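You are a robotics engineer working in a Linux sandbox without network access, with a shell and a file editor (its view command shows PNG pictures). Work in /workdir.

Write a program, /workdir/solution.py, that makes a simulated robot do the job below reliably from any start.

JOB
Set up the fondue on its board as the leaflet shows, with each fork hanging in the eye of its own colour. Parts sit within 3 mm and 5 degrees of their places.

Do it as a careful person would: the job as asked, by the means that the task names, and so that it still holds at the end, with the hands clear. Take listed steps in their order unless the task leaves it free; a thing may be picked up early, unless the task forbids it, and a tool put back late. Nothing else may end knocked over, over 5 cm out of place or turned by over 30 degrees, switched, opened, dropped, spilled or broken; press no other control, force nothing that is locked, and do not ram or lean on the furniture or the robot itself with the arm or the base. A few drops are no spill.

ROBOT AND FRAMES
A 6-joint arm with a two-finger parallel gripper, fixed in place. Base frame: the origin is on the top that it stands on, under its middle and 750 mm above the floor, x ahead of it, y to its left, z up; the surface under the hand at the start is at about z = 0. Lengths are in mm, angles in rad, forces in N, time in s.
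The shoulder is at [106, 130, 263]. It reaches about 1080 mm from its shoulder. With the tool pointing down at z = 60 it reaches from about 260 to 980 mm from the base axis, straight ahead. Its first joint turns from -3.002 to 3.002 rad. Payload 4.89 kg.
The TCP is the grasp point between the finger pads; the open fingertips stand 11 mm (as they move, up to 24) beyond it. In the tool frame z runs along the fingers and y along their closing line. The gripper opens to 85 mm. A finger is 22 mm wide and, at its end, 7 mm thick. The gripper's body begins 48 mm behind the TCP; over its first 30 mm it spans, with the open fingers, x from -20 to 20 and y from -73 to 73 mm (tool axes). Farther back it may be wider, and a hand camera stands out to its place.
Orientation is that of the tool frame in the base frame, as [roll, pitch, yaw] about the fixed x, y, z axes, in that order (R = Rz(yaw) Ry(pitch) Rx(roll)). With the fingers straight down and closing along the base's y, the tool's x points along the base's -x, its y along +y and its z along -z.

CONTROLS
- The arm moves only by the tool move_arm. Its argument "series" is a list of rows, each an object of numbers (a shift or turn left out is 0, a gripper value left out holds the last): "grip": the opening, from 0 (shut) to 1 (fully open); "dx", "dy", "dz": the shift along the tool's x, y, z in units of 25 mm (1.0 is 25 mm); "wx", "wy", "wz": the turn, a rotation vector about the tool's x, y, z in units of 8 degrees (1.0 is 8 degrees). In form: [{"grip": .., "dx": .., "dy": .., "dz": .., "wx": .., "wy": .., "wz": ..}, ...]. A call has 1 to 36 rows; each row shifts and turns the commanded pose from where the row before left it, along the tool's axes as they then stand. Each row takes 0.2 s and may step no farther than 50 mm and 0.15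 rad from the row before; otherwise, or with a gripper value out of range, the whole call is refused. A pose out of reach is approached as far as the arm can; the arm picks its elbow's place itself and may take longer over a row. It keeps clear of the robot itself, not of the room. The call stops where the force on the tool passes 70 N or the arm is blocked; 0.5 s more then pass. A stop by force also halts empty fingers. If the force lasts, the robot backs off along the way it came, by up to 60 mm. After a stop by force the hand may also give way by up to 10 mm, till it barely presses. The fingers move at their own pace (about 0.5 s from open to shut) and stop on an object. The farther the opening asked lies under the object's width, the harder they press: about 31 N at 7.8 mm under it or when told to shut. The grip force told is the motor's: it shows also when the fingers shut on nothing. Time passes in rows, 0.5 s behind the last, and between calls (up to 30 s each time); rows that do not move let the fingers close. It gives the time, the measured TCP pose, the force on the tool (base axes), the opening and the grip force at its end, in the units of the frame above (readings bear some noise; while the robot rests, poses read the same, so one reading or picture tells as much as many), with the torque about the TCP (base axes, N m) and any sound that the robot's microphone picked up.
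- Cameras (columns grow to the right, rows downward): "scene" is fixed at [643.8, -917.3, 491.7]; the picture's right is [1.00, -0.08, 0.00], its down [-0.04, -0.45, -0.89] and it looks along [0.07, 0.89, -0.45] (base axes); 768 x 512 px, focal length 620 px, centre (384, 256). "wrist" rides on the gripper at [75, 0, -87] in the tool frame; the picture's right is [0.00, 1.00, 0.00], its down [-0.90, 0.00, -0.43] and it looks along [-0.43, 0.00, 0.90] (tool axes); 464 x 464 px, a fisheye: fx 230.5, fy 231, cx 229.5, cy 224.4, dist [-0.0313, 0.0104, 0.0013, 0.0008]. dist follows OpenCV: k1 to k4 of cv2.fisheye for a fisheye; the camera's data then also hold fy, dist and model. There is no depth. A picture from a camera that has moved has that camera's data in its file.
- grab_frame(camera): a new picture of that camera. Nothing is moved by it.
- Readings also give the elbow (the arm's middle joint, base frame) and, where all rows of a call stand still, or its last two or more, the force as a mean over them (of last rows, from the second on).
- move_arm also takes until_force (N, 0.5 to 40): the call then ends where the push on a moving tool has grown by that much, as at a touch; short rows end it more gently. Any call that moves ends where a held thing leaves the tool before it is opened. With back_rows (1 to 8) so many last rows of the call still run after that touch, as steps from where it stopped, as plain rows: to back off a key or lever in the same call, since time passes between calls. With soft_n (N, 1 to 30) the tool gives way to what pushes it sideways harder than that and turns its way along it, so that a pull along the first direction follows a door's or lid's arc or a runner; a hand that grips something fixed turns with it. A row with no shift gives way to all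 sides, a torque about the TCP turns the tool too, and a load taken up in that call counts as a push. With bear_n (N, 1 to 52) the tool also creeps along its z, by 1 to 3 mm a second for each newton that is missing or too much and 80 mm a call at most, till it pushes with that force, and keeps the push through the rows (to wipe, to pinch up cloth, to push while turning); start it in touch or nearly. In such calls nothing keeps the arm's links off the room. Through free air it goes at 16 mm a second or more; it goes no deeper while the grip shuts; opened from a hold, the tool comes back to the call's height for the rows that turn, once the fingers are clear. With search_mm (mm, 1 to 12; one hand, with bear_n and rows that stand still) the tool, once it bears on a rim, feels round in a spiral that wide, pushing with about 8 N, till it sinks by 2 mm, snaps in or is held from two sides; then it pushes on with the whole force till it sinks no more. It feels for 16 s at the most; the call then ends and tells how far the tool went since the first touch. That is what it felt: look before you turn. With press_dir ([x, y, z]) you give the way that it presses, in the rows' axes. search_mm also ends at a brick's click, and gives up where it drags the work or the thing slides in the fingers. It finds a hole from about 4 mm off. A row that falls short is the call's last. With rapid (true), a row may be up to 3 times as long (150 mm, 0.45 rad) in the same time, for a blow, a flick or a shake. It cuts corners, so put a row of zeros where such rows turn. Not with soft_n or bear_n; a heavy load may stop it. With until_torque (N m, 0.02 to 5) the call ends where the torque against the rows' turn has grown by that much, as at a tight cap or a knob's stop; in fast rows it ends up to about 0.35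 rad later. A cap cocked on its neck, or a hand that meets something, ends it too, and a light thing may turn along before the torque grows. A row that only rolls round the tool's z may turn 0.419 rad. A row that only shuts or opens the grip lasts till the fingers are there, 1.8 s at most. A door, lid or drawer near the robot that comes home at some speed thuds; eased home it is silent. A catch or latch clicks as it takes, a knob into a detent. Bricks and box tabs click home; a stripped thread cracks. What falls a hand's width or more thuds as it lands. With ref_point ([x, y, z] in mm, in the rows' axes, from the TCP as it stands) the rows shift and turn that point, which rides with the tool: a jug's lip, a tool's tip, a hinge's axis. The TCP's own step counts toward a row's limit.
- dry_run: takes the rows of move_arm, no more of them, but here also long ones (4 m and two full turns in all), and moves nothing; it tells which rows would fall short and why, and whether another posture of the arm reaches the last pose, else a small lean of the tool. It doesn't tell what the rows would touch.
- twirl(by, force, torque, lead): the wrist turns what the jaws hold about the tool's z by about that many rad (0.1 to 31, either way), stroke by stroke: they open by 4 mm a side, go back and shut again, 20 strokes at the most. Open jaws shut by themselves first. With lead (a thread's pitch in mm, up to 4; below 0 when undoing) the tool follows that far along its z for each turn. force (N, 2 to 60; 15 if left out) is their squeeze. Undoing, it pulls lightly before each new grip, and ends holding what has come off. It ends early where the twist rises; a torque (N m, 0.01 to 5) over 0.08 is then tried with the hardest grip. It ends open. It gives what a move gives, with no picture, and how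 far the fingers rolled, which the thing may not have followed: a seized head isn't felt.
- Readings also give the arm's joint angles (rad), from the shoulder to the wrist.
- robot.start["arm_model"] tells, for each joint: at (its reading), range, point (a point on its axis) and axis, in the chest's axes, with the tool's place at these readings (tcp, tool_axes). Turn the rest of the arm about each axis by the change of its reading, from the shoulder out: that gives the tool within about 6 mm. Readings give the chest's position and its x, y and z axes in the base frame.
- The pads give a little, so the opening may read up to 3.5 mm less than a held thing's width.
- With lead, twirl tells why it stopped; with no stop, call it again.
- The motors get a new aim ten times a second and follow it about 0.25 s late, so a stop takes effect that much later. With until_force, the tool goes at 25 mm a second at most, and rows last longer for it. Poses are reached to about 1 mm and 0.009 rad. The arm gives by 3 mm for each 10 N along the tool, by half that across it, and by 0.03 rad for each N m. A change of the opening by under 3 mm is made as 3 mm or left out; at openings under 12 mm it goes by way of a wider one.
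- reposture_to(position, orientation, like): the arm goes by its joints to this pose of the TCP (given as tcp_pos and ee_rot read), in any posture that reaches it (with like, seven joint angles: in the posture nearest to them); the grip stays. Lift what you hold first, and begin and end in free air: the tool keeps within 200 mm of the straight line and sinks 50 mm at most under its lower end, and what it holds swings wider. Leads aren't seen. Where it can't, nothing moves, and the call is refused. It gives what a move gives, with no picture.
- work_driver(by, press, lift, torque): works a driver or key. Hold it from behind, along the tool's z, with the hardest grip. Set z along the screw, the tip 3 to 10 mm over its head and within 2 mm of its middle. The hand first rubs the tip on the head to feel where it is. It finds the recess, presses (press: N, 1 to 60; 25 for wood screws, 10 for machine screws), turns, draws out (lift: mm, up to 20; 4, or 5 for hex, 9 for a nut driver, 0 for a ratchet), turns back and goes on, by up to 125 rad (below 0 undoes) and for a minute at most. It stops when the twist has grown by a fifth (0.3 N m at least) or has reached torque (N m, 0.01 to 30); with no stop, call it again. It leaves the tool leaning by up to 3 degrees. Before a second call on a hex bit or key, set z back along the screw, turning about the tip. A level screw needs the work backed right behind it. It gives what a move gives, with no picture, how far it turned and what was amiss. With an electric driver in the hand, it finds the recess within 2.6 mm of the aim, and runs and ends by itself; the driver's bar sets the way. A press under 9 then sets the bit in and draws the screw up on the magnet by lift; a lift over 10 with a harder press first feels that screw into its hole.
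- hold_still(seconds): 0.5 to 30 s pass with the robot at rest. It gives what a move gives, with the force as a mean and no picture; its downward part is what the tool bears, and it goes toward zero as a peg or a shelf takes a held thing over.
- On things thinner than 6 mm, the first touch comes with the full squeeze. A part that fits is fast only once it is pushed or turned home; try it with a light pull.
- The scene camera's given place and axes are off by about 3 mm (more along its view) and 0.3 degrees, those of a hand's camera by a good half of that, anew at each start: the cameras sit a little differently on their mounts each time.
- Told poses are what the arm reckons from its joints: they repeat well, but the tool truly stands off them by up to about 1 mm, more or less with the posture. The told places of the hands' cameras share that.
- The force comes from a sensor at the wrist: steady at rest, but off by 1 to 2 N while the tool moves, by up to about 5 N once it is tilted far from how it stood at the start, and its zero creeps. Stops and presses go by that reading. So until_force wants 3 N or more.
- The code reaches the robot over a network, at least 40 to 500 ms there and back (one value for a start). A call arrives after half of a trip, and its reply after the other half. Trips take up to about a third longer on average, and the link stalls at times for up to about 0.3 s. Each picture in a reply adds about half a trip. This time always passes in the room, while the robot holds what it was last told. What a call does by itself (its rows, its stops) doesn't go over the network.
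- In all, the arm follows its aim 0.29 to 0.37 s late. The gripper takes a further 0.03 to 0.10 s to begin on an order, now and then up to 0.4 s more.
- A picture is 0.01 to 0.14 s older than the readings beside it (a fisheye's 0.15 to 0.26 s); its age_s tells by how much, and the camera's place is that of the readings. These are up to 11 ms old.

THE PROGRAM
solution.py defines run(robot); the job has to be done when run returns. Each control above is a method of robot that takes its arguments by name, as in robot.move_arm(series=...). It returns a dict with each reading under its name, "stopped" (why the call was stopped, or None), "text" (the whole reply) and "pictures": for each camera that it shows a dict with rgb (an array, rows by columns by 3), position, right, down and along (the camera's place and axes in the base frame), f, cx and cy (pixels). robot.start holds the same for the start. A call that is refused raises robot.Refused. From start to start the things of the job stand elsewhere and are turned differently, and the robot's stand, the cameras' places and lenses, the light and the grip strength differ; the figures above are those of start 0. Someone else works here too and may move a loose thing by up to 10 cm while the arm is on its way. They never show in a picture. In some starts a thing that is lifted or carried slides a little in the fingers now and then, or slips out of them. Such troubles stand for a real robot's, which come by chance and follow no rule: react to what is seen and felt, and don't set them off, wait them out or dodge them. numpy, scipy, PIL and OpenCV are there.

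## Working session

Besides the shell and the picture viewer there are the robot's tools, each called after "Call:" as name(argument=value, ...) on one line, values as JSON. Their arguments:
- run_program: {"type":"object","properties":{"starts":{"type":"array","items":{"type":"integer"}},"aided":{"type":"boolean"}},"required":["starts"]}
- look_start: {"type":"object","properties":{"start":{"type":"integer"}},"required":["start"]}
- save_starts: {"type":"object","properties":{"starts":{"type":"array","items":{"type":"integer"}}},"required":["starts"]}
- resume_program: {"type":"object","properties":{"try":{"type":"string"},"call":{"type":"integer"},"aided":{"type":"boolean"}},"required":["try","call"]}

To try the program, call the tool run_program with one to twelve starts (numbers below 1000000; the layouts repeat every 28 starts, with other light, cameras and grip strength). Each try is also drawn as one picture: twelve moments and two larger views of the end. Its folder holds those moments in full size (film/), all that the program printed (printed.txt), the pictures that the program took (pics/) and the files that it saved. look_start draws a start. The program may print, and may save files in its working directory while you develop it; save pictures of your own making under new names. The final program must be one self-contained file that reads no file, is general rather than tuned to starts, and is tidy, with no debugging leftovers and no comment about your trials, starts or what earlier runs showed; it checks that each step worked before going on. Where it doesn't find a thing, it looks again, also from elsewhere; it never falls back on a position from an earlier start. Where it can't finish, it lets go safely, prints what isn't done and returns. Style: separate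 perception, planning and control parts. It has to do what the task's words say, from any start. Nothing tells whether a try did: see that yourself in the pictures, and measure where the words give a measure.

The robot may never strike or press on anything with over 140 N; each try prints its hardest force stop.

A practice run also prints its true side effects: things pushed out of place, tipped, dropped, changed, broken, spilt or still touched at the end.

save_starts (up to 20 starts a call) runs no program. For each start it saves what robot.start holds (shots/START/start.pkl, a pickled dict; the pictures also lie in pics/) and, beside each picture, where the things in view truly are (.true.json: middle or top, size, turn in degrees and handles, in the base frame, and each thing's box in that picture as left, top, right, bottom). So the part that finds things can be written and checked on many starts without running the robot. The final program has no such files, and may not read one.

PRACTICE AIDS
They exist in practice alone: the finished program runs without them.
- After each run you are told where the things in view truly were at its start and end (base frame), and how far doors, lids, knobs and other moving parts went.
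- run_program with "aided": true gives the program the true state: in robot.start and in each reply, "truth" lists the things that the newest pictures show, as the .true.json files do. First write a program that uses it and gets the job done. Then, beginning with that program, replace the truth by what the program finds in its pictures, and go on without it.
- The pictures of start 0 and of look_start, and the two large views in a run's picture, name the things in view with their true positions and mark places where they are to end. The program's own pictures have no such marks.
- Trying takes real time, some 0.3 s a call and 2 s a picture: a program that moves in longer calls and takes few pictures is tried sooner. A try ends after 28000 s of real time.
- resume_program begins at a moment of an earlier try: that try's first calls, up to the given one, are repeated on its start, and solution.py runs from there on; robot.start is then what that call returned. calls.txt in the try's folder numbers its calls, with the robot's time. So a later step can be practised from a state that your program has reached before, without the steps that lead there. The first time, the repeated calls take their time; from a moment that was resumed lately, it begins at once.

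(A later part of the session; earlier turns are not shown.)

Call:
run_program(starts=[89,92,95], aided=true)

```text
start 89: the program ran to its end; ended at 611 s after 322 calls; force stops 0; side effects: none; picture: runs/021_start89/film.png
truly, at the start (base frame, mm): fondue board middle [497.0, -220.0, 68.0], turned 4.0 degrees; burner cup middle [830.0, -404.0, 12.0], turned 153.0 degrees; fuel tin middle [373.0, -395.0, 20.0], turned -34.0 degrees; flame ring middle [461.0, -393.0, 8.0], turned 86.0 degrees; snuffer middle [560.0, -407.0, 16.0], turned -81.0 degrees; iron stand middle [695.0, -436.0, 43.0], turned -174.0 degrees; fondue pot middle [804.0, -195.0, 36.0], turned -90.0 degrees; pot lid middle [226.0, -200.0, 20.0], turned 1.0 degrees; fondue fork middle [127.0, -437.0, 20.0], turned -104.0 degrees; fondue fork middle [136.0, -402.0, 20.0], turned -104.0 degrees; fondue fork middle [145.0, -367.0, 20.0], turned -104.0 degrees; fondue fork middle [154.0, -332.0, 20.0], turned -104.0 degrees; leaflet middle [532.0, 48.0, 133.0], turned 0.0 degrees
truly, at the end (base frame, mm): fondue board middle [497.0, -220.0, 68.0], turned 4.0 degrees; burner cup middle [438.0, -224.0, 30.0], turned 140.0 degrees; fuel tin middle [437.0, -225.0, 42.0], turned -3.0 degrees; flame ring middle [438.0, -225.0, 58.0], turned 96.0 degrees; snuffer middle [552.0, -266.0, 34.0], turned -27.0 degrees; iron stand middle [438.0, -225.0, 61.0], turned 124.0 degrees; fondue pot middle [804.0, -195.0, 36.0], turned -90.0 degrees; pot lid middle [226.0, -200.0, 20.0], turned 1.0 degrees; fondue fork middle [127.0, -437.0, 20.0], turned -104.0 degrees; fondue fork middle [136.0, -402.0, 20.0], turned -104.0 degrees; fondue fork middle [145.0, -367.0, 20.0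], turned -104.0 degrees; fondue fork middle [154.0, -332.0, 20.0], turned -104.0 degrees; leaflet middle [532.0, 48.0, 133.0], turned 0.0 degrees; fork rest middle [139.0, -384.0, 12.0], turned 166.0 degrees
fuel tin 22 90 err -0.5,-0.0,0.5 tilt 90
snuffer 29 118 err -0.5,0.7,1.4 tilt 118
cannot topple iron stand
The fondue is set up.

start 92: the program ran to its end; ended at 1065 s after 582 calls; force stops 0; side effects: none; picture: runs/021_start92/film.png
truly, at the start (base frame, mm): fondue board middle [492.0, -157.0, 68.0], turned -8.0 degrees; burner cup middle [873.0, -319.0, 12.0], turned 155.0 degrees; fuel tin middle [356.0, -395.0, 20.0], turned 80.0 degrees; flame ring middle [455.0, -388.0, 8.0], turned -85.0 degrees; snuffer middle [525.0, -315.0, 16.0], turned 72.0 degrees; iron stand middle [706.0, -363.0, 43.0], turned -2.0 degrees; fondue pot middle [815.0, -141.0, 36.0], turned 84.0 degrees; pot lid middle [222.0, -135.0, 20.0], turned -79.0 degrees; fondue fork middle [221.0, -397.0, 20.0], turned -89.0 degrees; fondue fork middle [221.0, -361.0, 20.0], turned -89.0 degrees; fondue fork middle [220.0, -325.0, 20.0], turned -89.0 degrees; fondue fork middle [220.0, -289.0, 20.0], turned -89.0 degrees; leaflet middle [678.0, 112.0, 133.0], turned -2.0 degrees
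truly, at the end (base frame, mm): fondue board middle [494.0, -153.0, 68.0], turned -10.0 degrees; burner cup middle [435.0, -142.0, 30.0], turned 138.0 degrees; fuel tin middle [376.0, -375.0, 20.0], turned -127.0 degrees; flame ring middle [455.0, -388.0, 8.0], turned -85.0 degrees; snuffer middle [566.0, -347.0, 14.0], turned -78.0 degrees; iron stand middle [706.0, -363.0, 43.0], turned -2.0 degrees; fondue pot middle [815.0, -141.0, 36.0], turned 84.0 degrees; pot lid middle [222.0, -135.0, 20.0], turned -79.0 degrees; fondue fork middle [221.0, -397.0, 20.0], turned -89.0 degrees; fondue fork middle [221.0, -361.0, 20.0], turned -89.0 degrees; fondue fork middle [220.0, -325.0, 20.0], turned -89.0 degrees; fondue fork middle [220.0, -289.0, 20.0], turned -89.0 degrees; fork rest middle [219.0, -343.0, 12.0], turned -179.0 degrees
fuel tin 31 2 err 59.9,-144.1,10.0 tilt 90
snuffer 35 0 err -81.0,-139.0,-19.5 tilt 118
cannot topple iron stand
Stopped, since the fuel tin is nowhere to be seen. Not in place: fuel tin, flame ring, snuffer, iron stand, fondue pot, pot lid, red fork, yellow fork, green fork, blue fork.
38 ?fuel tin | 39 ?snuffer | 64 fuel tin: it slipped out of the fingers | 74 ?flame ring

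start 95: the program ran to its end; ended at 827 s after 409 calls; force stops 0; side effects: none; picture: runs/021_start95/film.png
truly, at the start (base frame, mm): fondue board middle [637.0, 24.0, 68.0], turned 50.0 degrees; burner cup middle [1047.0, 345.0, 12.0], turned 174.0 degrees; fuel tin middle [900.0, 43.0, 20.0], turned 56.0 degrees; flame ring middle [765.0, -79.0, 8.0], turned 59.0 degrees; snuffer middle [714.0, -150.0, 16.0], turned 24.0 degrees; iron stand middle [971.0, 139.0, 43.0], turned 52.0 degrees; fondue pot middle [850.0, 292.0, 36.0], turned 155.0 degrees; pot lid middle [353.0, -77.0, 20.0], turned 80.0 degrees; fondue fork middle [562.0, -358.0, 20.0], turned -53.0 degrees; fondue fork middle [540.0, -329.0, 20.0], turned -53.0 degrees; fondue fork middle [518.0, -300.0, 20.0], turned -53.0 degrees; fondue fork middle [496.0, -272.0, 20.0], turned -53.0 degrees; leaflet middle [585.0, 372.0, 133.0], turned 47.0 degrees
truly, at the end (base frame, mm): fondue board middle [637.0, 24.0, 68.0], turned 50.0 degrees; burner cup middle [599.0, -22.0, 30.0], turned -157.0 degrees; fuel tin middle [599.0, -22.0, 42.0], turned 73.0 degrees; flame ring middle [598.0, -22.0, 58.0], turned 89.0 degrees; snuffer middle [709.0, 32.0, 34.0], turned 94.0 degrees; iron stand middle [598.0, -22.0, 61.0], turned 50.0 degrees; fondue pot middle [850.0, 292.0, 36.0], turned 155.0 degrees; pot lid middle [353.0, -77.0, 20.0], turned 80.0 degrees; fondue fork middle [562.0, -358.0, 20.0], turned -53.0 degrees; fondue fork middle [540.0, -329.0, 20.0], turned -53.0 degrees; fondue fork middle [518.0, -300.0, 20.0], turned -53.0 degrees; fondue fork middle [496.0, -272.0, 20.0], turned -53.0 degrees; fork rest middle [527.0, -316.0, 12.0], turned -143.0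 degrees; leaflet middle [579.0, 378.0, 133.0], turned 45.0 degrees
fuel tin 22 91 err -1.3,-0.5,0.5 tilt 90
snuffer 29 118 err -1.2,-0.1,2.2 tilt 118
cannot topple iron stand
The fondue is set up.
41 ?flame ring | 41 flame ring: it is not where it was | 45 flame ring: it slipped out of the fingers
```

```bash
cd /workdir; ls; wc -l src/*; cat mk.sh; cat src/a_head.py src/b_set.py
```

```text
aims.pkl
aims.py
base.py
cam0.py
data.py
dev.py
e1.py
e2.py
e3.py
e4.py
e5.py
e6.py
ed.py
ev.sh
final.py
kin0.py
layouts.py
lib.py
m3.py
meas.py
meas2.py
mk.sh
mont.py
moved.py
o1.txt
o2.txt
ov.py
pics
runs
scen.py
se.sh
shots
solution.py
src
src_v18
start0
sup.pkl
t1.py
t10.py
t11.py
t12.py
t13.py
t14.py
t15.py
t16.py
t17.py
t18.py
t19.py
t2.py
t20.py
t21.py
t22.py
t23.py
t24.py
t25.py
t26.py
t27.py
t28.py
t29.py
t3.py
t30.py
t31.py
t32.py
t33.py
t34.py
t35.py
t36.py
t4.py
t5.py
t6.py
t7.py
t8.py
t9.py
v
   168 src/a_head.py
   192 src/b_set.py
   123 src/c0_world.py
   267 src/c1_fit.py
   231 src/c2_find.py
   152 src/d_kin.py
   234 src/e2_grasp.py
    88 src/e_route.py
   217 src/f2_scout.py
   174 src/f_arm.py
   329 src/g_job.py
  2175 total
cd /workdir; cat src/*.py > final.py; cat final.py dev.py > lib.py
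"""Sets up the fondue set on its board, in the order of the leaflet.

Parts of this file: geometry helpers, the set's measures, perception, planning, control, the job.
Lengths are in mm and angles in rad. A pose is a 4 x 4 matrix in the base frame.
"""
from copy import copy
from dataclasses import dataclass, field
from itertools import product

import cv2
import numpy as np
from scipy.optimize import linear_sum_assignment
from scipy.sparse.csgraph import dijkstra
from scipy.spatial import ConvexHull
from scipy.spatial.transform import Rotation

# ======================================================================================
# Geometry helpers
# ======================================================================================

X, Y, Z = np.eye(3)
DEG = np.pi / 180
TURN = 2 * np.pi


def unit(v):
    v = np.asarray(v, float)
    return v / (np.linalg.norm(v, axis=-1, keepdims=True) + 1e-12)


def pose(position=(0, 0, 0), rotation=np.eye(3)):
    T = np.eye(4)
    T[:3, :3], T[:3, 3] = rotation, position
    return T


def shift(x=0.0, y=0.0, z=0.0):
    return pose((x, y, z))


def spin(axis, angle):
    return pose(rotation=Rotation.from_rotvec(np.asarray(axis, float) * angle).as_matrix())


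def step(delta):
    """The pose made of a shift (first three) and a rotation vector (last three)."""
    return pose(delta[:3], Rotation.from_rotvec(delta[3:]).as_matrix())


def difference(A, B):
    """The shift and rotation vector that lead from A to B, in A's axes."""
    D = inverse(A) @ B
    return np.r_[D[:3, 3], Rotation.from_matrix(D[:3, :3]).as_rotvec()]


def inverse(T):
    return pose(-T[:3, :3].T @ T[:3, 3], T[:3, :3].T)


def carry(T, points):
    return np.asarray(points, float) @ T[:3, :3].T + T[:3, 3]


def moved(T, by):
    return pose(T[:3, 3] + by, T[:3, :3])


def flat(x, y, z=0.0, yaw=0.0):
    return shift(x, y, z) @ spin(Z, yaw)


def yaw_of(T):
    return np.arctan2(T[1, 0], T[0, 0])


def lean_of(T):
    return np.arccos(np.clip(T[2, 2], -1, 1))


def swing(a, b):
    """The least rotation that turns direction a into b."""
    axis = np.cross(a, b)
    return spin(unit(axis) if np.linalg.norm(axis) > 1e-9 else X, np.arctan2(np.linalg.norm(axis), a @ b))


def wrap(angle, period=TURN):
    return (angle + period / 2) % period - period / 2


def heading(angle):
    return np.stack([np.cos(angle), np.sin(angle), np.zeros_like(angle)], -1)


def hand_down(yaw=0.0, lean=0.0):
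    """Fingers down, with the camera looking toward yaw; a positive lean points them away from yaw."""
    return spin(Z, yaw) @ spin(Y, lean + np.pi)


def fingertip(gap):
    """How far the fingertips stand beyond the TCP; the fingers swing on parallel links."""
    return np.sqrt(57.5 ** 2 - (gap / 2 - 5.5) ** 2) - 33.2


@dataclass
class Box:
    frame: np.ndarray
    low: tuple
    high: tuple

    def placed(self, T):
        return Box(T @ self.frame, self.low, self.high)

    def distance(self, points):
        p = carry(inverse(self.frame), points)
        d = np.maximum(self.low - p, p - self.high)
        return np.linalg.norm(np.maximum(d, 0), axis=-1) + np.minimum(d.max(-1), 0)

    def hides(self, points, eye):
        back = inverse(self.frame)
        p = carry(back, points)
        d = carry(back, eye) - p + 1e-9
        a, b = (self.low - p) / d, (self.high - p) / d
        return np.maximum(np.minimum(a, b).max(-1), 0) < np.minimum(np.maximum(a, b).min(-1), 1)


@dataclass
class Tube:
    """A cylinder round its frame's z axis, hollow if it has a bore."""
    frame: np.ndarray
    radius: float
    low: float
    high: float
    bore: float = -1e3

    def placed(self, T):
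        return Tube(T @ self.frame, self.radius, self.low, self.high, self.bore)

    def distance(self, points):
        p = carry(inverse(self.frame), points)
        r = np.hypot(p[..., 0], p[..., 1])
        a = np.maximum(r - self.radius, self.bore - r)
        b = np.maximum(self.low - p[..., 2], p[..., 2] - self.high)
        return np.hypot(np.maximum(a, 0), np.maximum(b, 0)) + np.minimum(np.maximum(a, b), 0)

    def bottom(self):
        rise = self.frame[2, 2]
        return self.frame[2, 3] + min(self.low * rise, self.high * rise) - self.radius * np.sin(lean_of(self.frame))

    def hides(self, points, eye, skin=0.8):
        back = inverse(self.frame)
        p = carry(back, points)
        d = carry(back, eye) - p + 1e-9
        a, b = (self.low + skin - p[:, 2]) / d[:, 2], (self.high - skin - p[:, 2]) / d[:, 2]
        t0, t1 = np.maximum(np.minimum(a, b), 0), np.minimum(np.maximum(a, b), 1)
        nearest = np.clip(-np.sum(p[:, :2] * d[:, :2], 1) / np.sum(d[:, :2] ** 2, 1), t0, t1)
        r0, r1, rn = (np.linalg.norm(p[:, :2] + t[:, None] * d[:, :2], axis=1) for t in (t0, t1, nearest))
        return (t0 < t1) & (rn < self.radius - skin) & (np.maximum(r0, r1) > self.bore + skin)


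def nearest(solids, points):
    """The distance of each point from the nearest of the solids."""
    distance = np.full(points.shape[:-1], np.inf)
    for solid in solids:
        distance = np.minimum(distance, solid.distance(points))
    return distance


ORIGIN = np.eye(4)


# ======================================================================================
# The fondue set: measures, outlines and looks
# ======================================================================================

# Weights of red, green and blue that make a surface stand out from what lies round it.
BRIGHT, DARK = np.array([0.3, 0.4, 0.3]), np.array([-0.3, -0.4, -0.3])
BRASS, WOOD = np.array([0.4, 0.6, -0.3]), np.array([-0.1, -0.3, -0.6])
CUES = {"red": np.array([0.8, -0.4, -0.4]), "yellow": np.array([0.4, 0.4, -0.8]),
        "green": np.array([-0.6, 1.0, -0.4]), "blue": np.array([-0.7, -0.1, 0.8])}
COLOURS = tuple(CUES)

EDGE = np.dtype([("at", float, 3), ("along", float, 3), ("cap", float, 3), ("wall", float, 3), ("cue", float, 3),
                 ("girth", float), ("either", bool), ("contour", bool), ("crease", bool), ("aspect", int)])
END_ON, SIDE_ON = 1, -1  # aspects: from where a thing has to be seen for an edge to count


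def edges(count, **values):
    out = np.zeros(count, EDGE)
    for name, value in values.items():
        out[name] = value
    return out


def rim(radius, z, cue, centre=(0, 0), bore=False, under=False, count=None, **kind):
    """A round edge between a flat face and a wall. The cue is high on the face's side, or on either side.

    A contour counts only where it is seen against the background, a crease only where both faces are seen."""
    count = count or int(np.clip(2.2 * radius, 18, 90))
    out = heading(np.arange(count) * TURN / count)
    return edges(count, at=out * radius + (*centre, z), along=np.cross(Z, out), cap=-Z if under else Z,
                 wall=-out if bore else out, cue=cue, **kind)


def label(radius, low, high, cue):
    """The edges and flanks of a band that runs round a tin."""
    rims = np.concatenate([rim(radius, low, cue, under=True, count=30), rim(radius, high, cue, count=30)])
    rims["cap"], rims["wall"] = rims["wall"].copy(), rims["cap"].copy()
    band = np.concatenate([rims, rod((0, 0, low + 3), (0, 0, high - 3), (radius, radius), cue, 10)])
    band["aspect"] = SIDE_ON
    return band


def border(a, b, cue, count=24):
    """A straight contour edge of a top face that lies to the left of the way from a to b."""
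    along = unit(np.subtract(b, a))
    return edges(count, at=np.linspace(a, b, count + 2)[1:-1], along=along, cap=Z, wall=np.cross(along, Z),
                 cue=cue, contour=True)


def rod(a, b, radii, cue, count=12, either=False):
    """Both flanks of a round rod."""
    return np.concatenate([edges(count, at=np.linspace(a, b, count), along=unit(np.subtract(b, a)), cue=cue,
                                 girth=side * np.linspace(*radii, count), either=either) for side in (-1, 1)])


def ring_of_balls(radius, z, size):
    count = max(1, int(np.ceil(TURN * radius / (1.3 * size))))
    return [(*(radius * heading(a)[:2]), z, size) for a in np.arange(count) * TURN / count]


def corner_balls(xs, ys):
    return np.array([(x, y, 0, 0) for x in xs for y in ys], float)


@dataclass
class Shape:
    """A rigid thing in its own frame, which has z up when the thing is in its place."""
    outline: np.ndarray
    solids: list
    balls: np.ndarray  # (x, y, z, radius); they cover a part, and mark the foot of any other thing
    symmetry: int = 0  # 0 for a round thing, else how many turned poses look the same

    def solids_at(self, T):
        return [solid.placed(T) for solid in self.solids]


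BOARD_TOP, TALLEST = 18.0, 270.0
BURNER, SNUFFER_SEAT = np.array([-60.0, 0.0]), np.array([52.0, -50.0])
LEGS = 58 * heading(np.array([90, 210, 330]) * DEG)[:, :2]
EYES = np.array([(118.0, y, 135.0) for y in (-57, -19, 19, 57)])
HANDLE_TURN = -90 * DEG
LEAFLET_FACE = shift(0, -23.8, 131.2) @ spin(X, 60.25 * DEG)
FORK_HANDLE, FORK_RADIUS, FORK_BLADE, FORK_REST_HEIGHT = 66.0, 7.0, 110.0, 20.0


def brass_ring(centre, outer, inner, z):
    return [rim(outer, z, BRASS, centre), rim(inner, z, BRASS, centre, bore=True)]


def eye_outline(index, colour):
    centre, z = EYES[index, :2], EYES[index, 2] - 1
    return np.concatenate([rim(11.6, z, CUES[colour], centre, contour=True),
                           rim(6.4, z, BRIGHT, centre, bore=True, either=True)])


def printed(*corners):
    """The edge of a picture on the leaflet; the picture lies to the left of the way through these corners."""
    points, normal = carry(LEAFLET_FACE, np.pad(corners, ((0, 0), (0, 1)))), LEAFLET_FACE[:3, 2]
    return np.concatenate([edges(12, at=np.linspace(a, b, 14)[1:-1], along=unit(b - a), cap=normal, cue=DARK,
                                 wall=np.cross(unit(b - a), normal)) for a, b in zip(points, points[1:])])


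def board_shape(eye_colours=()):
    corners = [(-150, -90, 14.5), (150, -90, 14.5), (150, 90, 14.5), (-150, 90, 14.5)]
    outline = [border(corners[i - 1], corners[i], WOOD) for i in range(4)]
    outline += brass_ring(BURNER, 34.1, 31.0, 24) + brass_ring(SNUFFER_SEAT, 26.1, 23.0, 24)
    for leg in LEGS:
        outline += brass_ring(BURNER + leg, 9.7, 6.8, 26)
    outline += [eye_outline(i, colour) for i, colour in enumerate(eye_colours)]
    solids = [Box(ORIGIN, (-149, -89, 0), (149, 89, 13.5))]
    solids += [Tube(shift(*BURNER), 34, 14, 23.5, 31), Tube(shift(*SNUFFER_SEAT), 26, 14, 23.5, 23)]
    solids += [Tube(shift(*(BURNER + leg)), 9.6, 14, 25.5, 6.8) for leg in LEGS]
    solids += [Tube(shift(118, y), 5, 14, 135) for y in (-82, 82)]
    solids += [Tube(shift(*eye[:2]), 11.5, 121, 134, 6.4) for eye in EYES]
    solids += [Box(ORIGIN, (113, y - 8, 123), (123, y + 8, 132)) for y in (-76, -38, 0, 38, 76)]
    return Shape(np.concatenate(outline), solids, corner_balls((-150, 150), (-90, 90)), 1)


def fork_shape(colour):
    """The origin is the handle's shoulder, which comes to rest on the eye; the tines spread along x."""
    cue = CUES[colour]
    outline = [rod((0, 0, 3), (0, 0, 61), (7, 7), cue, 18), rim(7, 0, cue, under=True),
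               rim(5, FORK_HANDLE, cue, contour=True),
               rod((0, 0, -3), (0, 0, -11), (4.7, 4.7), BRIGHT, 5, either=True),
               rod((0, 0, -21), (0, 0, -82), (1.9, 1.9), BRIGHT, 18, either=True),
               rod((0, 0, -91), (0, 0, -103), (3.7, 3.7), BRIGHT, 6, either=True)]
    balls = [(0, 0, z, 8) for z in range(5, 66, 14)] + [(0, 0, -z, 4) for z in range(10, 111, 12)]
    return Shape(np.concatenate(outline), [Tube(ORIGIN, 7, 0, FORK_HANDLE), Tube(ORIGIN, 0.8, -FORK_BLADE, 0)],
                 np.array(balls, float), 1)


SHAPES = {
    "burner cup": Shape(
        np.concatenate([rim(29, 24, BRIGHT, either=True), rim(25.7, 24, BRIGHT, bore=True),
                        rim(25.7, 2.7, BRIGHT)]),
        [Tube(ORIGIN, 29, 0, 24, 25.7)], np.array(ring_of_balls(17, 12, 14))),
    "fuel tin": Shape(
        np.concatenate([rim(20, 40, CUES["blue"]), label(23.4, 4, 34.5, CUES["blue"]),
                        rim(23.5, 40, BRIGHT, either=True, aspect=END_ON),
                        rim(22.3, 0, DARK, under=True, contour=True, aspect=END_ON)]),
        [Tube(ORIGIN, 22.3, 0, 40), Tube(ORIGIN, 23.5, 34, 40)],
        np.array(ring_of_balls(11, 12, 14) + ring_of_balls(11, 28, 14))),
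    "flame ring": Shape(
        np.concatenate([rim(27.3, 15.7, CUES["yellow"], contour=True), rim(10.5, 16, BRASS, bore=True),
                        rim(27.3, 15.7, BRIGHT, crease=True), rim(28.3, 0, WOOD, under=True, contour=True)]),
        [Tube(ORIGIN, 27.5, 0, 15.7, 10.8)], np.array(ring_of_balls(19, 8, 10))),
    "snuffer": Shape(
        np.concatenate([rim(8.7, 30, DARK, count=38, contour=True), rim(8.7, 18, DARK, under=True, count=38, contour=True),
                        rod((0, 0, 19), (0, 0, 28), (8.8, 8.8), DARK, 5), rim(20.3, 8, BRIGHT, either=True),
                        rim(20.3, 0, BRIGHT, under=True, contour=True, either=True)]),
        [Tube(ORIGIN, 20.3, 0, 8), Tube(ORIGIN, 8.7, 17, 30)], np.array(ring_of_balls(13, 7, 9) + [(0, 0, 22, 11)])),
    "iron stand": Shape(
        np.concatenate([rim(64, 85.5, DARK, contour=True), rim(46, 85.5, DARK, bore=True, contour=True),
                        rim(64, 74.5, DARK, under=True, contour=True),
                        rim(46, 74.5, DARK, bore=True, under=True, contour=True)]
                       + [rod((*leg, 6), (*leg, 70), (4, 4), DARK) for leg in LEGS]),
        [Tube(ORIGIN, 64, 74.5, 85.5, 46)] + [Tube(shift(*leg), 4, 0, 75) for leg in LEGS],
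        np.array(ring_of_balls(55, 80, 11) + [(*leg, z, 6) for leg in LEGS for z in range(5, 75, 12)]), 3),
    "fondue pot": Shape(
        np.concatenate([rim(70, 71.5, CUES["red"], contour=True), rim(65, 71.5, CUES["red"], bore=True),
                        rod((78, 0, 56), (124, 0, 60), (8.6, 11.3), CUES["red"], 16)]),
        [Tube(ORIGIN, 70, 20, 71.5, 65), Tube(ORIGIN, 62, 0, 20),
         Tube(shift(z=58) @ spin(Y, 90 * DEG), 10.5, 70, 131)],
        np.array(ring_of_balls(52, 55, 19) + ring_of_balls(45, 22, 22) + [(x, 0, 58, 13) for x in (82, 100, 119)]), 1),
    "pot lid": Shape(
        np.concatenate([rim(70.8, 9.5, CUES["red"]), rim(12.5, 38, -CUES["red"] + DARK, contour=True),
                        rim(12.5, 27, -CUES["red"] + DARK, under=True, contour=True)]),
        [Tube(ORIGIN, 70.8, 0, 9.5), Tube(ORIGIN, 12.5, 27, 38), Tube(ORIGIN, 6, 10, 27)],
        np.array(ring_of_balls(63, 8, 9) + ring_of_balls(35, 12, 12) + [(0, 0, 28, 14)])),
    **{f"{colour} fork": fork_shape(colour) for colour in COLOURS},
    "fork rest": Shape(edges(0), [Box(ORIGIN, (-63, -72, 0), (107, 72, 5))]
                       + [Box(shift(x), (-5, -72, 0), (5, 72, 24)) for x in (-42, 55)],
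                       corner_balls((-63, 107), (-72, 72))),
    "leaflet": Shape(
        np.concatenate([printed((54, -122.5), (147.3, -122.5), (147.3, -66.7), (54, -66.7), (54, -122.5)),
                        printed((-166.6, 95.3), (-199.5, 70.6), (-132.9, 45.5), (-104.3, 67.3)),
                        printed((-130.5, -95.2), (-151.3, -109.1), (-82.1, -134.8), (-52.8, -113.4)),
                        printed((-100, 37.2), (98.3, 37.6)), printed((102.2, 68.5), (169, 43.5), (196.5, 64.9))]),
        [Box(LEAFLET_FACE, (-211, -151, -5), (211, 152, 0)), Box(ORIGIN, (-210, -90, 0), (210, 97, 3)),
         Box(ORIGIN, (-115, 14, 0), (115, 97, 180))],
        corner_balls((-210, 210), (-96, 96)), 1),
}
BOARD = "fondue board"
FORKS = [f"{colour} fork" for colour in COLOURS]
STACK = ["burner cup", "fuel tin", "flame ring", "iron stand", "fondue pot", "pot lid"]


def lying(x, y, z, direction):
    """The pose of a fork that lies with its shoulder here and its tines toward direction."""
    return flat(x, y, z, direction - 90 * DEG) @ spin(X, 90 * DEG)
```

```bash
cd /workdir; cat src/c0_world.py src/c1_fit.py
```

```text
@dataclass
class Part:
    """Where a part goes and how it is taken."""
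    seat: np.ndarray  # its pose on the board
    entry: float  # how far it sinks from first meeting its seat
    hover: float  # the height over its seat at which it is brought in
    width: float = 0.0  # of what the fingers close on
    height: float = 0.0  # of the pads' lowest corner over the part's foot
    radius: float = 0.0  # of the hold from the part's axis, where it is taken by its wall


PARTS = {
    "burner cup": Part(flat(*BURNER, 18), 7, 45, 58, 11),
    "fuel tin": Part(flat(*BURNER, 22), 20, 55, 48, 25),
    "flame ring": Part(flat(*BURNER, 50), 12, 48, 57, 3),
    "snuffer": Part(flat(*SNUFFER_SEAT, 18), 7, 45, 18, 15),
    "iron stand": Part(flat(*BURNER, 18), 9, 85, 19.4, 66, 54.3),
    "fondue pot": Part(flat(*BURNER, 97, HANDLE_TURN), 7, 45, 6, 44, 67),
    "pot lid": Part(flat(*BURNER, 162.5), 7, 42, 25.5, 23),
    **{fork: Part(ORIGIN, FORK_BLADE, FORK_BLADE + 28) for fork in FORKS},
}


@dataclass
class Toppling:
    """How a part may come to rest after a fall, and where it is then taken."""
    tilts: tuple  # about its x axis, in degrees
    width: float
    height: float  # of the hold, in the part's frame


TOPPLING = {"fuel tin": Toppling((90,), 46.5, 19), "snuffer": Toppling((118,), 40.6, 4),
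            "iron stand": Toppling((67, 180), 19.4, 80)}


def tilted(name, tilt):
    """The pose of a part that touches the table at the origin, tilted by so many degrees about its x axis."""
    T, shape = spin(X, tilt * DEG), SHAPES[name]
    x, y, _ = carry(T, shape.balls[:, :3]).mean(0)
    return moved(T, (-x, -y, -min(solid.bottom() for solid in shape.solids_at(T))))


def is_toppled(name, T):
    return name in TOPPLING and lean_of(T) > 40 * DEG


def misfit(name, A, B):
    """How far apart two poses of a part are: the distance and the greater of the angles that matter."""
    d, shape = difference(A, B), SHAPES[name]
    angle = np.arccos(np.clip(A[:3, 2] @ B[:3, 2], -1, 1))
    if shape.symmetry and name not in FORKS:
        angle = max(angle, abs(wrap(d[5], TURN / shape.symmetry)))
    return np.linalg.norm(d[:3]), angle


def is_askew(name, T):
    """Whether a part stands or lies otherwise than flat."""
    return abs(T[2, 2]) > np.sin(4 * DEG) if name in FORKS else lean_of(T) > 3 * DEG


class World:
    """Where things are believed to be."""

    def __init__(self):
        self.shapes = {**SHAPES, BOARD: board_shape()}
        self.poses, self.eye_colours, self.seated = {}, [], []
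        self.doubts = set()  # things that may not be where they are believed to be
        self.unseen = []  # solids that stand for room that hasn't been searched yet
        self.table = None

    def solids(self, *without):
        return [solid for name, T in self.poses.items() if name not in without
                for solid in self.shapes[name].solids_at(T)]

    def whereabouts(self, name):
        """The room in which a thing may be if it has been moved."""
        radius, top = {BOARD: (300, 205), "leaflet": (320, TALLEST), "iron stand": (190, 125)}.get(name, (170, 90))
        return Tube(shift(*self.poses[name][:2, 3]), radius, 0, top)

    def hazards(self, *without):
        return self.unseen + [self.whereabouts(name) for name in self.doubts - set(without) if name in self.poses]

    def seat(self, name):
        if name in FORKS:
            return self.poses[BOARD] @ pose(EYES[self.eye_colours.index(name.split()[0])])
        return self.poses[BOARD] @ PARTS[name].seat

    def forks_on_rest(self):
        return [name for name in FORKS if name in self.poses and abs(self.poses[name][2, 3] - FORK_REST_HEIGHT) < 2
                and abs(self.poses[name][2, 2]) < 0.03]

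    def relocate(self, name, T):
        """Notes a thing's new pose; what stands on the board or lies on the fork rest goes along."""
        riders = self.seated if name == BOARD and name in self.poses else []
        if name in self.forks_on_rest() and abs(T[2, 3] - FORK_REST_HEIGHT) < 2 and "fork rest" in self.poses:
            if np.linalg.norm(T[:3, 3] - self.poses[name][:3, 3]) > 10:
                riders = ["fork rest", *self.forks_on_rest()]
        self.poses.update({rider: T @ inverse(self.poses[name]) @ self.poses[rider] for rider in riders})
        self.poses[name] = T

    def with_poses(self, changes):
        """A copy in which some things stand elsewhere, or are gone (None)."""
        other = copy(self)
        other.poses = {name: T for name, T in {**self.poses, **changes}.items() if T is not None}
        return other

    def place_fork_rest(self):
        forks = np.array([self.poses[name] for name in self.forks_on_rest()])
        if len(forks):
            (x, y, _), tines = forks[:, :3, 3].mean(0), -forks[:, :3, 2].sum(0)
            self.poses["fork rest"] = flat(x, y, 0, np.arctan2(tines[1], tines[0]))

    def outline_table(self):
        """The table reaches at least as far as the things that stand on it."""
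        feet = [circle(100)]
        for name, T in self.poses.items():
            feet.append(carry(T, self.shapes[name].balls[:, :3])[:, :2])
        self.table = ConvexHull(np.vstack(feet)).equations

    def depth_on_table(self, points):
        return -(points[..., :2] @ self.table[:, :2].T + self.table[:, 2]).max(-1)


# ======================================================================================
# Perception: pictures, and the fit of an outline to their edges
# ======================================================================================

def hand_solids(tool, gap):
    """What the hand hides from its own camera."""
    tip, half = fingertip(gap), gap / 2
    solids = [Box(tool, (-40, -75, -200), (22, 75, 0.2 * gap - 51))]
    for frame in (tool, tool @ spin(Z, np.pi)):
        solids += [Box(frame, (-12.5, half - 1, tip - 44), (12.5, half + 10, tip + 1.5)),
                   Box(frame, (-20, half - 3, tip - 60), (20, half + 26, tip - 33))]
    return solids


def ramp(value, low, high):
    return np.clip((value - low) / (high - low), 0, 1)


def surface_looks(rgb):
    hue, saturation, value = cv2.split(cv2.cvtColor(cv2.GaussianBlur(rgb, (0, 0), 0.6), cv2.COLOR_RGB2HSV))
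    value = value / np.percentile(value, 85)

    def tint(middle, width, vivid):
        return ramp(np.abs(wrap(hue - middle, 360)), width + 4, width - 3) * ramp(saturation, vivid / 2.5, vivid)

    return {"red": tint(-3, 13, 0.3), "yellow": tint(55, 18, 0.3), "green": tint(125, 30, 0.3),
            "blue": tint(214, 22, 0.4), "wood": tint(24, 12, 0.22),
            "dark": ramp(value, 0.8, 0.5), "grey": ramp(saturation, 0.4, 0.15),
            "pale": ramp(value, 0.4, 0.65) * ramp(saturation, 0.35, 0.15)}


class View:
    """One picture with its camera. The mount is the correction of the camera's told place."""

    def __init__(self, picture, tool, gap, mount):
        self.told = pose(picture["position"], Rotation.from_matrix(
            np.column_stack([picture["right"], picture["down"], picture["along"]])).as_matrix())
        self.lens = {key: picture.get(key) for key in ("f", "fy", "cx", "cy", "dist")}
        self.tool, self.gap, self.mount = tool, gap, mount
        self.hand = hand_solids(tool, gap)
        rgb = np.asarray(picture["rgb"], np.float32)
        self.rgb = np.minimum(rgb * self.white_balance(rgb), 255)
        soft = cv2.GaussianBlur(self.rgb, (0, 0), 0.5)
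        self.looks = {}
        self.slopes = [cv2.Scharr(soft, cv2.CV_32F, *order, scale=1 / 32) for order in ((1, 0), (0, 1))]

    @staticmethod
    def white_balance(rgb):
        """Gains that make the pale table grey."""
        pixels = rgb[::3, ::3].reshape(-1, 3)
        high, low = pixels.max(1), pixels.min(1)
        pale = pixels[(high < 250) & (high > 130) & (low > 0.66 * high)]
        if len(pale) < 100:
            return np.ones(3, np.float32)
        white = np.median(pale / pale.mean(1, keepdims=True), 0)
        return (white.max() / white).astype(np.float32)

    @property
    def camera(self):
        return self.told @ self.mount

    def project(self, points):
        p, lens = carry(inverse(self.camera), points), self.lens
        r = np.hypot(p[..., 0], p[..., 1]) + 1e-9
        t = np.arctan2(r, p[..., 2])
        k = lens["dist"]
        bent = t * (1 + t ** 2 * (k[0] + t ** 2 * (k[1] + t ** 2 * (k[2] + t ** 2 * k[3])))) / r
        return np.stack([lens["f"] * bent * p[..., 0] + lens["cx"], lens["fy"] * bent * p[..., 1] + lens["cy"]], -1)

    def inside(self, pixels):
        return np.linalg.norm(pixels - (self.lens["cx"], self.lens["cy"]), axis=-1) < 0.93 * self.lens["f"]

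    def sees(self, points, solids=()):
        seen = self.inside(self.project(points))
        for solid in [*self.hand, *solids]:
            if seen.any():
                seen &= ~solid.hides(points, self.camera[:3, 3])
        return seen

    @staticmethod
    def sample(image, pixels):
        pixels = np.asarray(pixels, np.float32)
        return cv2.remap(image, pixels[..., 0], pixels[..., 1], cv2.INTER_LINEAR)

    def look(self, name):
        """How much each pixel looks like this kind of surface, from 0 to 1; "free" is what the hand doesn't hide."""
        if not self.looks:
            self.looks = surface_looks(self.rgb)
            rows, columns = np.mgrid[:self.rgb.shape[0]:4, :self.rgb.shape[1]:4] + 1.5
            x, y = (columns - self.lens["cx"]) / self.lens["f"], (rows - self.lens["cy"]) / self.lens["fy"]
            t = np.hypot(x, y)
            t_true = t * (1 - self.lens["dist"][0] * t ** 2)
            rays = np.stack([x * np.sin(t_true) / t, y * np.sin(t_true) / t, np.cos(t_true)], -1)
            free = self.sees(carry(self.camera, 400 * rays.reshape(-1, 3))).reshape(t.shape).astype(np.float32)
            self.looks["free"] = cv2.resize(cv2.erode(free, np.ones((3, 3))), self.rgb.shape[1::-1])
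        return self.looks[name]

    def colour_at(self, points):
        return self.sample(self.rgb, self.project(points)[None])[0]


class Trace:
    """The visible part of a shape's outline in one view."""

    def __init__(self, view, shape, T, others=()):
        self.view, e = view, shape.outline
        points = carry(T, e["at"])
        along, cap, wall = (e[key] @ T[:3, :3].T for key in ("along", "cap", "wall"))
        sight = unit(view.camera[:3, 3] - points)
        flank = np.cross(along, sight)
        is_rod = e["girth"] != 0
        points = points + unit(flank) * e["girth"][:, None]
        cap_seen, wall_seen = np.sum(cap * sight, 1) > 0, np.sum(wall * sight, 1) > 0
        outward = np.where(is_rod[:, None], flank * e["girth"][:, None], np.where(cap_seen[:, None], wall, cap))
        keep = is_rod | np.where(cap_seen & wall_seen, ~e["contour"], (cap_seen | wall_seen) & ~e["crease"])
        keep &= (np.linalg.norm(flank, axis=1) > 0.25) & (e["aspect"] * (np.abs(sight @ T[:3, 2]) - 0.68) >= 0)
        keep &= view.sees(points + 0.7 * sight, [*shape.solids_at(T), *others])
        self.edges, self.points = e[keep], points[keep]
        self.pixels = view.project(self.points)
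        tangent = unit(view.project(self.points + 0.1 * along[keep]) - self.pixels)
        normal = tangent[:, ::-1] * (1, -1)
        away = view.project(self.points + 0.1 * unit(outward[keep])) - self.pixels
        self.normals = normal * np.sign(np.sum(normal * away, 1))[:, None]

    def __len__(self):
        return len(self.points)

    def across(self, offsets):
        """For each point, the pixels at these offsets along its normal."""
        return self.pixels[:, None] + np.asarray(offsets)[None, :, None] * self.normals[:, None]

    def contrast(self, at):
        """The cue's fall across each edge point, if it were at these pixels, in levels per pixel."""
        dx, dy = (np.einsum("nkc,nc->nk", View.sample(s, at), self.edges["cue"]) for s in self.view.slopes)
        across = -(dx * self.normals[:, :1] + dy * self.normals[:, 1:])
        sideways = np.abs(dx * self.normals[:, 1:] - dy * self.normals[:, :1])
        return np.where(self.edges["either"][:, None], np.abs(across), across) - 0.5 * sideways

    def match(self, reach):
        """For each point, the offset of the best edge within reach and a weight for it."""
        offsets = np.arange(-reach - 1, reach + 1.01, 0.5)
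        c = self.contrast(self.across(offsets))
        c = (c[:, :-2] + 2 * c[:, 1:-1] + c[:, 2:]) / 4
        offsets, rows = offsets[1:-1], np.arange(len(c))
        peak = (c[:, 1:-1] >= c[:, :-2]) & (c[:, 1:-1] >= c[:, 2:]) & (c[:, 1:-1] > 1.5)
        merit = peak * np.sqrt(np.abs(c[:, 1:-1])) * np.exp(-0.5 * (offsets[1:-1] / reach) ** 2)
        k = merit.argmax(1) + 1
        before, best, after = c[rows, k - 1], c[rows, k], c[rows, k + 1]
        fine = np.clip(0.25 * (before - after) / (before - 2 * best + after - 1e-6), -0.25, 0.25)
        return offsets[k] + fine, peak.any(1) * best ** 2 / (best ** 2 + 25)

    def motion(self, frame):
        """How each point moves along its normal, in pixels, as it is shifted and turned in this frame."""
        pull = np.stack([np.sum((self.view.project(self.points + 0.1 * axis) - self.pixels) * self.normals, 1)
                         for axis in np.eye(3)], 1) / 0.1
        return np.hstack([pull @ frame[:3, :3], np.cross(self.points - frame[:3, 3], pull) @ frame[:3, :3]])


@dataclass
class Fit:
    pose: np.ndarray
    support: float  # the share of the visible outline that lies on edges
    points: int

    @property
    def merit(self):
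        return self.support * self.points / (self.points + 15)


def best_first(fits):
    return sorted(fits, key=lambda fit: -fit.merit)


CLEAR, SURE, LIKELY = 0.6, 0.42, 0.28  # merits of a fit
EDGE_NOISE = 0.9  # px; wide, since neighbouring points err together
# How far a fit may shift and turn a thing.
ON_TABLE = np.array([20, 20, 0.15, 0.001, 0.001, 0.3])
NUDGED = np.array([3, 3, 0.15, 0.001, 0.001, 0.03])
ASKEW = np.array([10, 10, 6, 0.15, 0.15, 0.2])


def robust(offsets, weights, reach):
    return weights / (1 + (offsets / (0.25 + 0.2 * reach)) ** 2) / EDGE_NOISE ** 2


def likeness(views, shape, T, others=()):
    """A quick measure, 0 to 1, of how well the outline lies on edges at this pose."""
    traces = [t for t in (Trace(view, shape, T, others) for view in views) if len(t)]
    c = [np.maximum(t.contrast(t.across([-1, 0, 1])).max(1), 0) for t in traces]
    return sum(np.sum(each / (each + 6)) for each in c) / (sum(map(len, traces)) + 8)


def slide_onto_edges(views, shape, T, others):
    """The best of the level shifts of a pose by a few millimetres, as a rough fit."""
    shifts = np.array([(x, y, 0) for x, y in product(np.linspace(-9, 9, 13), repeat=2)])
    traces = [t for t in (Trace(view, shape, T, others) for view in views) if len(t)]
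    c = [np.maximum(t.contrast(t.view.project(t.points[:, None] + shifts)), 0) for t in traces]
    hits, count = sum((np.sum(each / (each + 6), 0) for each in c), np.zeros(len(shifts))), sum(map(len, traces))
    return Fit(moved(T, shifts[hits.argmax()]), hits.max() / max(count, 1), count)


def fit_pose(views, shape, guess, freedom=ON_TABLE, frame=None, others=(), reaches=(4, 3, 2, 1.5, 1.5, 1.5)):
    """Pulls the outline onto the edges. Freedom is the spread of the guess along and about the frame's axes."""
    frame = flat(*guess[:3, 3]) if frame is None else frame
    if not shape.symmetry and abs(guess[2, 2]) > 0.8:
        freedom = freedom * (1, 1, 1, 1, 1, 0.001)
    delta = np.zeros(6)

    def current():
        return frame @ step(delta) @ inverse(frame) @ guess

    for reach in reaches:
        H, g = np.diag(freedom ** -2.0), -delta * freedom ** -2.0
        for view in views:
            trace = Trace(view, shape, current(), others)
            if len(trace):
                offsets, weights = trace.match(reach)
                J = trace.motion(moved(frame, frame[:3, :3] @ delta[:3]))
                Jw = J.T * robust(offsets, weights, reach)
                H, g = H + Jw @ J, g + Jw @ offsets
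        delta += np.linalg.solve(H, g)
    matches = [t.match(1.5) for t in (Trace(view, shape, current(), others) for view in views) if len(t)]
    count = sum(len(offsets) for offsets, _ in matches)
    hits = sum(np.sum((np.abs(offsets) < 0.9) * weights) for offsets, weights in matches)
    return Fit(current(), hits / max(count, 1), count)


def calibrate(views, shape, guess, others=()):
    """Finds the camera's mount together with the pose of a thing on the table; the views share the mount."""
    mount, mount_error, T = views[0].mount, difference(ORIGIN, views[0].mount), guess
    spread = np.r_[ON_TABLE, 2.0, 2.0, 2.5, 0.004, 0.004, 0.004, np.full(3 * len(views), 0.35)]
    sways = np.zeros((len(views), 3))
    for reach in (4, 3, 3, 2, 2, 1.5, 1.5, 1.5):
        H = np.diag(spread ** -2.0)
        g = -np.r_[0, 0, T[2, 3] - guess[2, 3], 0, 0, 0, mount_error, sways.ravel()] * spread ** -2.0
        frame = flat(*T[:3, 3])
        for i, view in enumerate(views):
            trace = Trace(view, shape, moved(T, sways[i]), others)
            if len(trace):
                offsets, weights = trace.match(reach)
                J = np.zeros((len(trace), len(spread)))
                J[:, :6], J[:, 6:12] = trace.motion(frame), -trace.motion(view.camera)
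                J[:, 12 + 3 * i:15 + 3 * i] = J[:, :3]
                Jw = J.T * robust(offsets, weights, reach)
                H, g = H + Jw @ J, g + Jw @ offsets
        delta = np.linalg.solve(H, g)
        T = frame @ step(delta[:6] * (1, 1, 1, 0, 0, 1)) @ inverse(frame) @ T
        mount_error += delta[6:12]
        sways += delta[12:].reshape(-1, 3)
        mount[:] = step(mount_error)
    return T


def pooled_support(view, world, names):
    """The share of these things' visible outlines that lies on edges, and the count of their points."""
    traces = [Trace(view, world.shapes[name], world.poses[name], world.solids(name)) for name in names]
    hits = [(np.abs(offsets) < 1.6) * weights for offsets, weights in (t.match(2) for t in traces if len(t))]
    count = sum(map(len, hits))
    return sum(map(np.sum, hits)) / max(count, 1), count


def best_fit(views, shape, guess, **options):
    """The best of the fits that begin at and round a guess."""
    starts = [guess] + [moved(guess, 3 * way) for way in (X, -X, Y, -Y)]
    return best_first(fit_pose(views, shape, start, **options) for start in starts)[0]
```

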